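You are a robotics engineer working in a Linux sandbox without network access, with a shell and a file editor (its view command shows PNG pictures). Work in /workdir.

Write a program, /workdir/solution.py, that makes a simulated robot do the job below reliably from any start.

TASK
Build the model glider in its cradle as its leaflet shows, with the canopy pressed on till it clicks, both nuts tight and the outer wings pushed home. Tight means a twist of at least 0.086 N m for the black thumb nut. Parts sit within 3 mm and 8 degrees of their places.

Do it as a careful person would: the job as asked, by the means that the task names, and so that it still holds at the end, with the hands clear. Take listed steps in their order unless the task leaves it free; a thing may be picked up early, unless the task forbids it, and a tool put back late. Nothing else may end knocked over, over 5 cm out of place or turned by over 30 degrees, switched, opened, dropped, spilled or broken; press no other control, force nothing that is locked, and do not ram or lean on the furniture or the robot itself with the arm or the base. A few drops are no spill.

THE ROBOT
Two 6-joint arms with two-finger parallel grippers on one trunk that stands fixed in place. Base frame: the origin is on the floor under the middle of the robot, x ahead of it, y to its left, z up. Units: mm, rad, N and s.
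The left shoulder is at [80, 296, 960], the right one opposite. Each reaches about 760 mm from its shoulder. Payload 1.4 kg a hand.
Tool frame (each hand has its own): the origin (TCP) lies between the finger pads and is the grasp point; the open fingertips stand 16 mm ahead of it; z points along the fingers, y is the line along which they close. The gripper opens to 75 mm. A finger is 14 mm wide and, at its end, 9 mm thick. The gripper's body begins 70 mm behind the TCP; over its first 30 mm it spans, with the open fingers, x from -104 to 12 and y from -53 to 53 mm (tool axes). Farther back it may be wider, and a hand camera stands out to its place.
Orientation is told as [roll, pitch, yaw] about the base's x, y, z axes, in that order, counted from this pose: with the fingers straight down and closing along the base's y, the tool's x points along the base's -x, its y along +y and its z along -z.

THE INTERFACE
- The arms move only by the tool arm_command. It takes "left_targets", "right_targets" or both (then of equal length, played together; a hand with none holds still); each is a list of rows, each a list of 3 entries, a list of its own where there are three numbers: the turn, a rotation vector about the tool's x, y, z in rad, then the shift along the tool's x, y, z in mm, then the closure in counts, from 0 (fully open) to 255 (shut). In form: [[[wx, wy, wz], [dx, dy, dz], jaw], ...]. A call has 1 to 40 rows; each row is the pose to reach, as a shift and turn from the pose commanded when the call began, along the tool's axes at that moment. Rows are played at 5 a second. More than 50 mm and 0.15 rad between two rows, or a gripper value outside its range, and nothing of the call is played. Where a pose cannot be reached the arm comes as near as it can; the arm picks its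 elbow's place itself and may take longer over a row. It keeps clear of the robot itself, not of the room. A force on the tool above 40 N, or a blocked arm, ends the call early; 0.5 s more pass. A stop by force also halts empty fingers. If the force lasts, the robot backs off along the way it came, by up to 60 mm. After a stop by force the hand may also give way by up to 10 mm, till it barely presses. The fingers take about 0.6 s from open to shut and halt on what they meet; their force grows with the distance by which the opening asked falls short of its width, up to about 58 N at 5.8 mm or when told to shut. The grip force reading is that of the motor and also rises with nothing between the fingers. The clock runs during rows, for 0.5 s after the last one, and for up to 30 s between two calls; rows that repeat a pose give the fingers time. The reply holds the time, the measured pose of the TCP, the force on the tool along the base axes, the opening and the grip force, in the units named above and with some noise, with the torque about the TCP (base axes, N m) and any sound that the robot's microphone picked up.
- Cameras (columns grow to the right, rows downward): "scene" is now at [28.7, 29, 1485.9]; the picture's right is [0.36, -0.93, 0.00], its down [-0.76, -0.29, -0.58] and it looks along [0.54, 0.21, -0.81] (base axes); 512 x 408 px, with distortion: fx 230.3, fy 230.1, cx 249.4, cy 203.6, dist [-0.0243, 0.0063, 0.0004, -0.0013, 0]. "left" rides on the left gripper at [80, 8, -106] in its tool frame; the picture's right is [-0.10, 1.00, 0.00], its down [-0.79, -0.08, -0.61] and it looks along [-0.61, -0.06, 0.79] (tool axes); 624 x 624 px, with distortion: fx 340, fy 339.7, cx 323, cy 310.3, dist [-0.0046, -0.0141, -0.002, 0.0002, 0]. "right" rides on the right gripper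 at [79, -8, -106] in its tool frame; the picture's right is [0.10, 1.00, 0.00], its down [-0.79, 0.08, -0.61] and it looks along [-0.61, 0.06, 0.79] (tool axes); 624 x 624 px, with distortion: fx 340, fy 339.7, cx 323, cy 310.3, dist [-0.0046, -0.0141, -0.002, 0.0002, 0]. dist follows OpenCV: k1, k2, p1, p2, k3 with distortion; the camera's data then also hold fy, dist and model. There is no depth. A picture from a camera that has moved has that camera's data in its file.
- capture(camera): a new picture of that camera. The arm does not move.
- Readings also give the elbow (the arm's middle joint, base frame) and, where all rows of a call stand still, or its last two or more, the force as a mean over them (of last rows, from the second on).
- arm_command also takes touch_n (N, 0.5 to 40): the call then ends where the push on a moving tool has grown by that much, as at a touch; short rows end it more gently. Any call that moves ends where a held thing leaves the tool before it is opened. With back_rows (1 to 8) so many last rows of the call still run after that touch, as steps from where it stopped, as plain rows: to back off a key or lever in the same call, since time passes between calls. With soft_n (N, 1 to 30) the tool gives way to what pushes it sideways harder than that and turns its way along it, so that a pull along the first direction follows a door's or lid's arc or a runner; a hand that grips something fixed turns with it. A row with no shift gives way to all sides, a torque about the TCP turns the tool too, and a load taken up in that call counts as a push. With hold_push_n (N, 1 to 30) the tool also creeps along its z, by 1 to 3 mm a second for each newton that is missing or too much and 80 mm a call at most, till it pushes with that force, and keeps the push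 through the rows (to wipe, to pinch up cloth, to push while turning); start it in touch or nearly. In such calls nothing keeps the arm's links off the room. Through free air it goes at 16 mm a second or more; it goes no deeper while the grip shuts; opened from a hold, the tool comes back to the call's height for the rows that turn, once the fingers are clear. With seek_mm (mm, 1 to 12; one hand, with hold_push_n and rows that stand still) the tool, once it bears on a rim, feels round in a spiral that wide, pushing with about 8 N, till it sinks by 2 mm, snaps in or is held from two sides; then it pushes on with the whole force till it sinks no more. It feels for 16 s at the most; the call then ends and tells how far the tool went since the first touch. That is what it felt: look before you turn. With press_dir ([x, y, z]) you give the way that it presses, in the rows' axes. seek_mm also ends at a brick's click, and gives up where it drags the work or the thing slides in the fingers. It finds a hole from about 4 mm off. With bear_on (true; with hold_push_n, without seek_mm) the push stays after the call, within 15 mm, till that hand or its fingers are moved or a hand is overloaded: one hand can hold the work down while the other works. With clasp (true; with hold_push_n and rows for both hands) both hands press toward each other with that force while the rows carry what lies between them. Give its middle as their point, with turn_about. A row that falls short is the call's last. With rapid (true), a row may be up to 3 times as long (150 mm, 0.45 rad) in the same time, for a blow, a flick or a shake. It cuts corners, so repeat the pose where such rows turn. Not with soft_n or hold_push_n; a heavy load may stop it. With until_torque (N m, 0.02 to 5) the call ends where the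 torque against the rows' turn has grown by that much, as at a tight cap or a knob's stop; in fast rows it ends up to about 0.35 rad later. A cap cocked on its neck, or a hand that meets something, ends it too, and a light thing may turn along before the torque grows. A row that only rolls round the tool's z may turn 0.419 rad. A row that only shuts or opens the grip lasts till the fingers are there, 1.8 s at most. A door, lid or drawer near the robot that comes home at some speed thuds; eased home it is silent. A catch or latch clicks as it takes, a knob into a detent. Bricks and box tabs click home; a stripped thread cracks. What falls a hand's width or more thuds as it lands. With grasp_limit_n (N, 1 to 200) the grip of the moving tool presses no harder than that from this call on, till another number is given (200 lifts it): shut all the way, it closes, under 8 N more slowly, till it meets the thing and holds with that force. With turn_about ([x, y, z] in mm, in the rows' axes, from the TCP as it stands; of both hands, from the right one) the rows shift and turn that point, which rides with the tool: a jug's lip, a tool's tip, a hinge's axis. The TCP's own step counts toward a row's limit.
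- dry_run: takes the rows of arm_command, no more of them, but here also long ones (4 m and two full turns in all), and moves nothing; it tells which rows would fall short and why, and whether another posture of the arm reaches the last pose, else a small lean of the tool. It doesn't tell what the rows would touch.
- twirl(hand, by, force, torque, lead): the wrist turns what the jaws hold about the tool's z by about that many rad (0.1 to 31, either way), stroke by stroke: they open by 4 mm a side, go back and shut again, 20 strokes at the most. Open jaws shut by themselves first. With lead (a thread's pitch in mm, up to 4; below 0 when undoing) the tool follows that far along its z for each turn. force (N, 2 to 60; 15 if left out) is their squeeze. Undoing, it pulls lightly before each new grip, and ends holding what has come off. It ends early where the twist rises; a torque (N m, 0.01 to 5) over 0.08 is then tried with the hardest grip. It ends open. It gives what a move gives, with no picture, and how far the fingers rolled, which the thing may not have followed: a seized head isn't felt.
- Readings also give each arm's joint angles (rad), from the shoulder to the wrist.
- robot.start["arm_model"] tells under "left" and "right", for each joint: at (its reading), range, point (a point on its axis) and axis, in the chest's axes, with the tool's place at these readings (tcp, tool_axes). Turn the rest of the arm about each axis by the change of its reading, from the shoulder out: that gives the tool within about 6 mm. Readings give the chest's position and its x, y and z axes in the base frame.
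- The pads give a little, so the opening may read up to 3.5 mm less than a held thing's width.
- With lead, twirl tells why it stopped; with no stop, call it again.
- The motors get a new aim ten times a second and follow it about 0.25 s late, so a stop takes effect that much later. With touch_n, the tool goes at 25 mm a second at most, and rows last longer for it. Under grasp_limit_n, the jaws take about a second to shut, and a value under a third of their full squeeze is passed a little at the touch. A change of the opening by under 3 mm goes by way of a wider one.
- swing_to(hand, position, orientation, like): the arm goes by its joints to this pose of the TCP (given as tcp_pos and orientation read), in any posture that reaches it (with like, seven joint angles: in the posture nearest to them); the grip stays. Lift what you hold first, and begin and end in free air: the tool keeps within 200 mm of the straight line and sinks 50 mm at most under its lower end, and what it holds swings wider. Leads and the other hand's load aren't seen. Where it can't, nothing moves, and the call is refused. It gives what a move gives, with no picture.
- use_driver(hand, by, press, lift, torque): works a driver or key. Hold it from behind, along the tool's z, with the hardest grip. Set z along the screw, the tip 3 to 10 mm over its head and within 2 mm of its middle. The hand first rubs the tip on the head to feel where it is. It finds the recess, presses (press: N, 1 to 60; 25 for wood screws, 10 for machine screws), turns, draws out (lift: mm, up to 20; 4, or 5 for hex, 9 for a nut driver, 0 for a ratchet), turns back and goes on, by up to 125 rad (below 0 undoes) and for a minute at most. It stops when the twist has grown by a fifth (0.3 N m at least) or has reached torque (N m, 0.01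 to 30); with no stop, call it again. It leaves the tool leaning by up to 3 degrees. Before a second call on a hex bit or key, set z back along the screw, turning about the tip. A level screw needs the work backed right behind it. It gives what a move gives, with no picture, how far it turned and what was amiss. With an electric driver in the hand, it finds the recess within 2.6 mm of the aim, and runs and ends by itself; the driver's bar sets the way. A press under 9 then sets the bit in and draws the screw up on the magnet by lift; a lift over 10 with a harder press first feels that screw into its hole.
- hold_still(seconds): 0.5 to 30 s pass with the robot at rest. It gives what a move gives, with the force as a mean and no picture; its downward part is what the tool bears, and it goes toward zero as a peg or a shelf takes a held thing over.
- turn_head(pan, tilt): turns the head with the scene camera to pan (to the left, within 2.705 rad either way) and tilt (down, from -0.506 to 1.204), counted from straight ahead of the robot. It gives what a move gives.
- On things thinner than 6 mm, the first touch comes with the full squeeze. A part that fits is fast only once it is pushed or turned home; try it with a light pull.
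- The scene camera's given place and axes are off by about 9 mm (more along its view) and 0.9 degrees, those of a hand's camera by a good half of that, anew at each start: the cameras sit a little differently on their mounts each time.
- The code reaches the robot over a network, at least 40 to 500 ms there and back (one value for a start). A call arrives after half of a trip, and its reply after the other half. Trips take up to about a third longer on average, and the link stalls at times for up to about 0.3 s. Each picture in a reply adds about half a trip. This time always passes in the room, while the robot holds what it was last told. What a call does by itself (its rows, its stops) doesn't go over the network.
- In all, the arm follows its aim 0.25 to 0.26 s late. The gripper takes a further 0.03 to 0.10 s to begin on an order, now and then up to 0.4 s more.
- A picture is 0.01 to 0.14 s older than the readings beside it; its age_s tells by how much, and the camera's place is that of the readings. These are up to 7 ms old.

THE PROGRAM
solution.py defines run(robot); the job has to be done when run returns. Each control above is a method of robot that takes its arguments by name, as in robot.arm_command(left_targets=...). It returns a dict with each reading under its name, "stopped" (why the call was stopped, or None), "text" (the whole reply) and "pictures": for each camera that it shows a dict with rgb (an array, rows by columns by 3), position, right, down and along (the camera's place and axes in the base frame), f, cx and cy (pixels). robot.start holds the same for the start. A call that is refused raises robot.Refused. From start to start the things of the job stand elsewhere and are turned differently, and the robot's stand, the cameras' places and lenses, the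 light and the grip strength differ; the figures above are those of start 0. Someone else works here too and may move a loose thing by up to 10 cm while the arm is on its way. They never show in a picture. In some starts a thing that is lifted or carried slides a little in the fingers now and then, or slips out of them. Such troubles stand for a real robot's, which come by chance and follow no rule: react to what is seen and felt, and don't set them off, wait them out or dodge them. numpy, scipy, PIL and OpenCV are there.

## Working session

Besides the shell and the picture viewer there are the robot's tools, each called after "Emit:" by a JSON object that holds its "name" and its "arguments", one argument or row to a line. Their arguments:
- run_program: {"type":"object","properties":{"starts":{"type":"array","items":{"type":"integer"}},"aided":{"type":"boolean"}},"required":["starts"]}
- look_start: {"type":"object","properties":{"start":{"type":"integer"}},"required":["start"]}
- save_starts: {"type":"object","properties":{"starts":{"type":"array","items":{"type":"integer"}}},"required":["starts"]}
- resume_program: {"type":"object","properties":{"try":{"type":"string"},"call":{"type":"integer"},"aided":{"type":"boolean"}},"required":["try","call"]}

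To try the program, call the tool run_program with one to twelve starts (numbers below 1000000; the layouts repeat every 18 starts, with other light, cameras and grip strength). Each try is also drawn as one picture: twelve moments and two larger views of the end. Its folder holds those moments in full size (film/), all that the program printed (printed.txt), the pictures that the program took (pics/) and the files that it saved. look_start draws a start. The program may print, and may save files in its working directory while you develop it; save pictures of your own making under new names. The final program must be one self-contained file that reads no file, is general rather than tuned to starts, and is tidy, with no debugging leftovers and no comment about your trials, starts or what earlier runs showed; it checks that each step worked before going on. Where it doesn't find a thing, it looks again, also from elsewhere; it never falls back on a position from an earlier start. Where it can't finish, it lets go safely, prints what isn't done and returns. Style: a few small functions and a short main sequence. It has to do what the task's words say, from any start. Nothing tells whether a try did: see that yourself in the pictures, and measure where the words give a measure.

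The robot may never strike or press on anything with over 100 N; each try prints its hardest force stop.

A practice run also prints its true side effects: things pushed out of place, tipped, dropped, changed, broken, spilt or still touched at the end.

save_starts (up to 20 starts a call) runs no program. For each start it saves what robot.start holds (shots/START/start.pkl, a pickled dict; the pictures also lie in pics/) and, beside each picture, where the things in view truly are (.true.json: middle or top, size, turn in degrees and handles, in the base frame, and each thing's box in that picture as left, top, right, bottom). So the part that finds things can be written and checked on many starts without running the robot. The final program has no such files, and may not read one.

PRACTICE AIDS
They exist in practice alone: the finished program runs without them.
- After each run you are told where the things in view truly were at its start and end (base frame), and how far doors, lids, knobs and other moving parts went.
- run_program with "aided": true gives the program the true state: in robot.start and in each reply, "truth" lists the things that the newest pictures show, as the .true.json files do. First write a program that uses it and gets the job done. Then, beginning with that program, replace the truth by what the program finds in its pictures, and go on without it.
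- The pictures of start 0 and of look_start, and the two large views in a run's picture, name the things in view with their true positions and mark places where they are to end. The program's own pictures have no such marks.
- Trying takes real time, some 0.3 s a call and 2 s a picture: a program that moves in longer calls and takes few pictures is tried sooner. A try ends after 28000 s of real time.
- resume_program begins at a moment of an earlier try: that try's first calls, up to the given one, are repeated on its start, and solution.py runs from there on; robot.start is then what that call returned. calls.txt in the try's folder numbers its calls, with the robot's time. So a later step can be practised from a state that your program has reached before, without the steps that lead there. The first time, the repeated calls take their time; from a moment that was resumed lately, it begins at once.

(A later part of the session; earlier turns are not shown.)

```bash
cd /workdir; ls; wc -l src/*.py; ls dev runs
```

```text
dev
pics
runs
shots
solution.py
src
start0
   17 src/00_head.py
  151 src/10_geometry.py
  166 src/20_models.py
  222 src/30_vision.py
  199 src/40_arm.py
   94 src/45_parts.py
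  171 src/50_bench.py
  106 src/55_plan.py
  262 src/60_skills.py
   75 src/70_main.py
 1463 total
dev:
ba.py
ba_008_start14.pkl
base0.py
base1.py
build.py
cal14.pkl
cal14.py
cams14.pkl
cams14_0.pkl
cams14_1.pkl
cr.pkl
data.py
ed.py
errfit.py
fits.py
geo.py
grip.pkl
harness.py
jt.py
kin.py
kin0.py
lib.py
logs.py
mock.py
models_before3.py
models_fit.py
models_fit2.py
models_src.py
mont.py
off.py
ov.py
p1.py
plot.py
poses14.pkl
poses14_1.pkl
refine.py
refine2.py
sfm.py
shapes.py
survey.py
truth.py
x1.py
x2.py
x3.py
x4.py
x5.py
x6.py
x_survey.py

runs:
002_start1
003_start7
004_start7
005_start14
005_start7
006_start7
007_start14
008_start14
009_start14
010_start14
010_start3
011_start14
012_start14
013_start14
014_start14
015_start14
016_start14
017_start14
018_start0
018_start12
018_start14
018_start3
018_start5
018_start9
019_start5
020_start5
```

```bash
cd /workdir; cat src/00_head.py src/10_geometry.py src/20_models.py
```

```text
"""Builds the model glider in its cradle, in the order of its leaflet. Units: mm, rad, N."""
import re
from collections import namedtuple
from copy import copy
from itertools import pairwise, product

import cv2
import numpy as np
from numpy.lib.stride_tricks import sliding_window_view
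from numpy.linalg import norm
from scipy.ndimage import maximum_filter1d
from scipy.optimize import least_squares
from scipy.spatial import ConvexHull
from scipy.spatial.transform import Rotation

TABLE = 740.0
WORKSPACE = (160, 740), (-520, 620)
# ---------------------------------------------------------------- geometry

def rx(a):
    return np.array([[1, 0, 0], [0, np.cos(a), -np.sin(a)], [0, np.sin(a), np.cos(a)]])


def ry(a):
    return np.array([[np.cos(a), 0, np.sin(a)], [0, 1, 0], [-np.sin(a), 0, np.cos(a)]])


def rz(a):
    return np.array([[np.cos(a), -np.sin(a), 0], [np.sin(a), np.cos(a), 0], [0, 0, 1]])


def pose(position=(0, 0, 0), turn=np.eye(3)):
    matrix = np.eye(4)
    matrix[:3, :3], matrix[:3, 3] = turn, position
    return matrix


def inv(matrix):
    return pose(-matrix[:3, :3].T @ matrix[:3, 3], matrix[:3, :3].T)


def apply(matrix, points):
    return np.asarray(points, float) @ matrix[:3, :3].T + matrix[:3, 3]


def from_step(step):
    """The pose that a shift and a rotation vector stand for."""
    return pose(step[:3], Rotation.from_rotvec(step[3:6]).as_matrix())


def to_step(matrix):
    return np.r_[matrix[:3, 3], Rotation.from_matrix(matrix[:3, :3]).as_rotvec()]


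def heading(matrix):
    return np.arctan2(matrix[1, 0] - matrix[0, 1], matrix[0, 0] + matrix[1, 1])


def raised(matrix, height):
    return pose((0, 0, height)) @ matrix


def unit(vectors):
    return vectors / (norm(vectors, axis=-1, keepdims=True) + 1e-9)


def spread(shift, turn):
    """Standard deviations of a pose, from mm and degrees."""
    return np.r_[np.ones(3) * shift, np.ones(3) * np.radians(turn)]


class Shape:
    """Convex solids (colour, corners) and flat marks (colour, outline, normal), sampled along their edges and faces.
    A solid without a colour is known only roughly: it hides and hinders, but its edges are not looked for."""

    def __init__(self, solids, marks=()):
        self.solids, self.marks = solids, marks
        self.corners = np.vstack([item[1] for item in (*solids, *marks)])
        self.low, self.high = self.corners.min(0), self.corners.max(0)
        self.middle = (self.low + self.high) / 2
        self.radius = norm(self.corners - self.middle, axis=1).max()
        hulls = [ConvexHull(corners) for _, corners in solids]
        planes = [np.unique(hull.equations.round(4), axis=0) for hull in hulls]
        self.planes, self.first = np.vstack(planes), np.cumsum([0] + [len(p) for p in planes[:-1]])
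        self.sample_edges(hulls)
        self.sample_faces(hulls)
        self.probes = np.vstack([self.corners, self.points[::max(2, len(self.points) // 350)], self.skin[:200]])

    def sample_edges(self, hulls):
        edges, base = [], 0
        for (colour, corners), hull in zip(self.solids, hulls):
            for i, k in np.argwhere(hull.neighbors > np.arange(len(hull.neighbors))[:, None]):
                one, other = hull.equations[[i, hull.neighbors[i, k]], :3]
                if one @ other < 0.9999:
                    edges.append((*(base + np.delete(hull.simplices[i], k)), one, other, one + other, one @ other < 0.6, colour))
            base += len(corners)
        for colour, corners, normal in self.marks:
            for k, corner in enumerate(corners):
                inward = corners.mean(0) - corner
                edges.append((base + k, base + (k + 1) % len(corners), normal, normal, inward, True, colour))
            base += len(corners)
        start, end, *traits = map(np.array, zip(*edges))
        length = norm(self.corners[end] - self.corners[start], axis=1)
        count = np.maximum(1, np.round(length / np.clip(self.radius / 30, 0.7, 2))).astype(int)
        self.start, self.end, self.length = (np.repeat(v, count) for v in (start, end, length / count))
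        self.normal1, self.normal2, self.outward, self.sharp, self.colour = (np.repeat(v, count, axis=0) for v in traits)
        self.share = np.concatenate([(np.arange(n) + 0.5) / n for n in count])[:, None]
        self.points = self.corners[self.start] * (1 - self.share) + self.corners[self.end] * self.share
        self.along = unit(self.corners[self.end] - self.corners[self.start])

    def sample_faces(self, hulls, count=500):
        random = np.random.default_rng(0)
        faces = np.vstack([hull.points[hull.simplices] for hull in hulls])
        area = norm(np.cross(faces[:, 1] - faces[:, 0], faces[:, 2] - faces[:, 0]), axis=1)
        chosen = random.choice(len(faces), count, p=area / area.sum())
        self.skin = np.einsum('nk,nkd->nd', random.dirichlet((1, 1, 1), count), faces[chosen])
        self.skin_normal = np.vstack([hull.equations[:, :3] for hull in hulls])[chosen]
        self.skin_colour = np.repeat([colour for colour, _ in self.solids], [len(h.simplices) for h in hulls])[chosen]

    def distance(self, points):
        """A lower bound of each point's distance from the solids, negative inside."""
        return np.maximum.reduceat(points @ self.planes[:, :3].T + self.planes[:, 3], self.first, axis=1).min(1)

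    def gap(self, points, most):
        """How near the points come to the solids, if nearer than the most."""
        near = points[((points > self.low - most) & (points < self.high + most)).all(1)]
        return min(self.distance(near).min(), most) if len(near) else most

    def hides(self, points, eye, grow):
        """Which points the solids, grown by so much, hide from the eye."""
        ray = eye - points
        nearest = np.clip(((self.middle - points) * ray).sum(1) / (ray * ray).sum(1), 0, 1)
        near = norm(points + nearest[:, None] * ray - self.middle, axis=1) < self.radius + 3
        room = grow - points[near] @ self.planes[:, :3].T - self.planes[:, 3]
        rate = ray[near] @ self.planes[:, :3].T + 1e-9
        enter = np.maximum.reduceat(np.where(rate < 0, room / rate, 0), self.first, axis=1)
        leave = np.minimum.reduceat(np.where(rate > 0, room / rate, 1), self.first, axis=1)
        near[near] = (np.maximum(enter, 0) < leave).any(1)
        return near

    def outline(self, eye):
        """The edge samples that show from the eye, and which of them lie on the silhouette."""
        one, other = (((eye - self.points) * normal).sum(1) for normal in (self.normal1, self.normal2))
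        shown = np.flatnonzero(np.where(self.sharp, np.maximum(one, other) > 0, one * other < 0) & (self.colour != ''))
        shown = shown[~self.hides(self.points[shown], eye, -0.15)]
        return shown, (one * other < 0)[shown]


class Thing:
    """A rigid body. Its place is given in its parent's frame, or in the base frame if it has none.
    Its anchor is the place that each new look at it starts from."""

    def __init__(self, name, shape, place=None, parent=None):
        self.name, self.shape, self.place, self.parent, self.anchor = name, shape, place, parent, place

    @property
    def pose(self):
        return self.parent.pose @ self.place if self.parent else self.place

    @property
    def middle(self):
        return apply(self.pose, self.shape.middle)

    def put(self, where, parent):
        self.parent, self.place = parent, from_step(to_step(inv(parent.pose) @ where if parent else where))

    def rides_on(self, other):
        return self is other or (self.parent is not None and self.parent.rides_on(other))
# ---------------------------------------------------------------- models of the parts

UP, SPARE_SLOT = (0, 0, 1), (0, 80, 0)
COLOURS = {  # typical colour, tolerance of its tint, darkest and lightest value
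    'mat': ((75, 115, 92), 0.03, 40, 190), 'white': ((240, 238, 232), 0.035, 130, 400), 'black': ((42, 44, 43), 0.05, 0, 75),
    'grey': ((68, 70, 72), 0.025, 45, 150), 'steel': ((160, 155, 155), 0.05, 70, 400), 'hole': ((120, 110, 100), 1.0, 0, 400),
    'blue': ((38, 64, 135), 0.08, 50, 230), 'red': ((226, 55, 48), 0.07, 110, 400), 'green': ((58, 185, 92), 0.05, 110, 300),
    'orange': ((237, 122, 38), 0.045, 150, 400), 'yellow': ((160, 135, 22), 0.06, 60, 400), 'brass': ((110, 96, 22), 0.07, 45, 400),
    'copper': ((130, 62, 20), 0.08, 35, 300), 'wood': ((152, 106, 61), 0.04, 60, 250), 'ply': ((205, 173, 116), 0.03, 120, 400)}


def mirrored(points):
    points = np.array(points, float)
    return np.vstack([points, points[::-1] * (1, -1, 1)])


def box(x0, x1, y0, y1, z0, z1):
    return np.array(list(product((x0, x1), (y0, y1), (z0, z1))), float)


def slab(outline, z0, z1):
    return mirrored([(x, y, z) for z in (z0, z1) for x, y in outline])


def oblong(x0, x1, half, z):
    return mirrored([(x0, half, z), (x1, half, z)])


def ring(x, z, radius, count=16):
    angles = np.arange(count) * 2 * np.pi / count
    return np.c_[x + radius * np.cos(angles), radius * np.sin(angles), np.full(count, z)]


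def upright(x, *profile, count=24):
    """A turned body on a vertical axis, from (height, radius) pairs."""
    return np.vstack([ring(x, z, radius, count) for z, radius in profile])


def lying(z, *profile, count=20):
    """A turned body along x, from (x, radius) pairs."""
    return upright(z, *profile, count=count)[:, ::-1]


def cradle_shape():
    def cheek(x0, x1, y0, y1, z0, z1):
        return np.array([(x, y, z) for x in (x0, x1) for y, z in ((y0, z0), (y1, z0), (y1, z1), (y0 + ~4.46, z1), (y0, z1 - ~2.26))])
    plate, half, end, top, post, post_half, inner, outer = ~8.46, ~23.54, ~55.14, ~29.76, ~45.54, ~14.40, ~18.51, ~40.99
    cheeks = [cheek(x0, x1, inner, half, top, ~46.66) for x0, x1 in ((-end, -outer), (outer, end))]
    cheeks.append(cheek(~188.05, ~200.11, ~9.44, post_half, post, ~55.70))
    solids = [('ply', slab([(~-71.01, 36), (~223.84, 36)], 0, plate)), ('wood', box(-end, end, -half, half, plate, top)),
              ('wood', box(~182.18, ~205.90, -post_half, post_half, plate, post))]
    return Shape(solids + [('wood', c * (1, side, 1)) for c in cheeks for side in (1, -1)], [('hole', oblong(~-26.76, ~34.45, ~3.69, top), UP)])


def fuselage_shape():
    deck, half, seat, seat_half, tail, tail_half = ~29.76, ~17.82, ~45.71, ~13.71, ~31.57, ~9.15
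    sections = [(~-116.56, ~2.92, ~23.14, 15), (~-110.58, ~8.03, ~26.55, 8), (~-98.81, ~12.78, ~29.18, 3), (~-80.57, ~16.35, deck, 0),
                (~-59.17, half, deck, 0), (~50.91, half, deck, 0), (~80.08, ~13.51, deck, 8), (~107.30, ~6.74, deck, 18)]
    hull = mirrored([(x, w, top - drop) for x, w, top, _ in sections for drop in (0, 1)])
    belly = mirrored([point for x, w, top, low in sections for point in
                      ((x, w - 0.3, top - 1), (x, w - 0.3, 0.6 * low + 0.4 * top), (x, 0.7 * w, 0.9 * low + 0.1 * top), (x, 0.4 * w, low))])
    solids = [('white', hull), ('', belly), ('black', lying(~23.75, (105, 5), (159, 5))), ('black', box(~-30.60, ~29.19, -3, 3, ~-8.09, 0)),
              ('white', slab([(~-3.89, seat_half), (~50.53, seat_half), (~76.06, ~9.75), (~89.26, ~6.03)], deck, seat)),
              ('white', box(~158.80, ~232.09, -tail_half, tail_half, ~17.77, tail))]
    for x, foot, top, radius in ((~19.32, seat, ~63.20, 2.4), (~43.26, seat, ~52.14, 2), (~175.06, tail, ~45.12, 2.4), (~195.02, tail, ~37.89, 2)):
        solids.append(('steel', upright(x, (foot, radius), (top, radius), count=12)))
    holes = [ring(~-68.60, deck, ~7.44, 24), oblong(~-55.16, ~-14.16, ~9.50, deck), oblong(~65.27, ~83.06, ~2.87, seat), oblong(~207.02, ~226.86, ~2.90, tail)]
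    x0, x1, z0, z1 = ~-55.58, ~44.25, ~17.96, ~22.00
    stripe = np.array([(x0, half, z0), (x1, half, z0), (x1, half, z1), (x0, half, z1)])
    return Shape(solids, [('hole', hole, UP) for hole in holes] + [('hole', stripe * (1, side, 1), (0, side, 0)) for side in (1, -1)])


def aerofoil(y, front=-28, rear=28, thickness=1.0):
    profile = [(-28, 0), (-28, ~4.52), (~-25.23, ~7.15), (~-17.18, ~9.60), (-8, 10), (~6.29, ~8.37), (28, ~2.96), (28, 0)]
    return np.array([(front + (x + 28) / 56 * (rear - front), y, z * thickness) for x, z in profile])


def centre_shape():
    end, front, rear, under, over, slope = ~44.37, ~-13.12, ~-3.19, ~3.21, ~6.16, ~0.12
    sections = ((end, 0, 0), (~65.29, 0, 0), (~70.24, ~2.47, ~0.96))
    tongue = np.array([(x, y, z + slope * (y - end)) for y, dx, dz in sections for x in (front + dx, rear - dx) for z in (under + dz, over - dz)])
    return Shape([('white', mirrored(aerofoil(end))), ('black', tongue), ('black', tongue * (1, -1, 1))],
                 [('hole', ring(~-10.13, ~9.85, ~2.84), UP), ('hole', ring(~13.83, ~6.05, ~2.34), UP)])


def wing_shape(colour, side):
    joint = aerofoil(~40.23)
    outer = [joint, aerofoil(~110.49, ~-25.94, ~24.84, ~0.87), aerofoil(~155.09, ~-20.12, ~20.91, ~0.66), aerofoil(170, ~-9.25, ~16.84, ~0.41)]
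    x0, x1, z0, z1 = ~-13.67, ~-2.60, ~3.43, ~6.82
    socket = np.array([(x0, 0, z0), (x1, 0, z0), (x1, 0, z1), (x0, 0, z1)])
    return Shape([('white', np.vstack([aerofoil(0), joint]) * (1, side, 1)), (colour, np.vstack(outer) * (1, side, 1))],
                 [('hole', socket, (0, -side, 0))])


def tailplane_shape():
    top, tip = ~5.74, ~66.18
    return Shape([('orange', slab([(~-21.29, ~12.00), (~-10.30, ~58.09), (~-1.22, tip), (21, tip)], 0, top))],
                 [('hole', ring(~-7.19, top, ~2.93), UP), ('hole', ring(~12.84, top, ~2.41), UP)])


def pod_shape():
    axis, radius, rear, hub, prop, half, tab = ~48.75, ~9.15, ~12.06, ~19.08, ~22.10, ~4.46, ~8.59
    stations = ((3, 0.5, ~2.41), (~15.41, ~1.09, ~4.09), (~30.24, 0.8, ~2.17))
    blade = np.array([(prop + s * dx, y, s * dz) for y, dx, dz in stations for s in (1, -1)] + [(prop + 1, 13, 0), (prop - 1, 13, 0)])
    return Shape([('grey', lying(axis, (~-22.15, ~2.20), (~-17.07, ~7.13), (~-9.11, radius), (rear, radius))),
                  ('copper', lying(axis, (rear, 7.5), (hub, 7.5))), ('black', lying(axis, (hub, ~3.75), (~24.70, ~3.58), (~29.49, 0.5), count=10)),
                  ('black', blade + (0, 0, axis)), ('black', blade * (1, -1, -1) + (0, 0, axis)),
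                  ('grey', box(~-10.57, ~10.49, -half, half, 12, axis - 7)), ('grey', box(-tab, tab, -2.5, 2.5, 0, 12))])


def fin_shape():
    top = ~55.86
    outline = ((~-12.14, 0), (~4.82, ~51.88), (~9.84, top), (~25.66, top), (~29.83, ~51.95), (~25.81, 0))
    return Shape([('blue', mirrored([(x, 3, z) for x, z in outline])), ('', box(-9.5, 9.5, -2.5, 2.5, -11, 0))])


def canopy_shape():
    sections = ((-46, ~5.68, ~1.77), (~-37.92, ~12.07, ~10.95), (~-23.34, ~16.35, ~17.62), (~0.08, ~17.39, ~21.23), (~24.62, ~17.27, ~20.98), (46, ~16.47, ~19.01))
    arch = np.abs([(np.cos(a), np.sin(a)) for a in np.linspace(0, np.pi / 2, 7)]) ** ~0.63
    return Shape([('blue', mirrored([(x, half * c, height * s) for x, half, height in sections for c, s in arch]))])


def battery_shape():
    label = ~16.88
    return Shape([('yellow', box(-20, 20, -9, 9, 0, 24))], [('yellow', oblong(-label, label, ~6.39, 24), UP)])


def weight_shape():
    return Shape([('brass', upright(0, (0, 5.5), (1.5, 7), (22.5, 7), (24, 5.5)))])


def nut_shape():
    radius = ~8.96
    return Shape([('black', upright(0, (0, radius), (~10.05, radius)))])


def rack_shape(front, rear, half, rail):
    """A holder's plate and its two rails, under a part that lies on them."""
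    return Shape([('', box(front, rear, -half, half, -18, -12))]
                 + [('', box(front + 5, rear - 5, y - 4, y + 4, -12, 0)) for y in (rail, -rail)])


def trestle_shape():
    """The fuselage's holder, under the fuselage."""
    cheeks = [box(x, x + 20, y, y + 8, 0, 16) for x, y in product((-60, 36), (-26, 18))]
    return Shape([('', block) for block in (box(-61, 189, -26, 26, -16, 0), box(165, 189, -15, 15, 0, 16), *cheeks)])


def stand_shape():
    """The fin's holder with its spare slot, under the fin."""
    return Shape([('wood', box(-25, 25, -20, 100, -20, 0))], [('hole', oblong(-10.3, 10.3, 3.3, 0) + SPARE_SLOT, UP)])


def finger_shape(side):
    """A finger in the tool's frame, with the jaws shut."""
    sections = ((16, -6.6, 5.7, 0.3, 2.7), (2.2, -18.6, 5.8, 0.35, 5.0), (-12.8, -31.9, 5.9, 1.15, 7.7), (-54.4, -68.7, 6.2, 3.5, 25.0))
    corners = np.array([(x, side * y, z) for z, far, near, inner, outer in sections for x in (far, near) for y in (inner, outer)])
    return Shape([('', corners[k:k + 8]) for k in (0, 4, 8)] + [('', box(-97, 6.2, -25 * side, 26 * side, -64, -55))],
                 [('hole', corners[[2, 6, 14, 15, 11, 3]], (1, 0, 0)), ('hole', corners[[0, 4, 12, 14, 6, 2]], (0, -side, 0))])


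def hand_shape():
    """The gripper's body, the wrist and the camera on its stalk, in the tool's frame."""
    camera = apply(pose((80, 0, -106), ry(-0.66)), box(-15, 15, -24, 24, -28, 0))
    return Shape([('black', box(-104, 12, -53, 53, -100, -62)), ('', upright(-44, (-200, 70), (-125, 70), (-100, 35), count=8)),
                  ('black', camera), ('', box(0, 85, -20, 20, -140, -112))])
```

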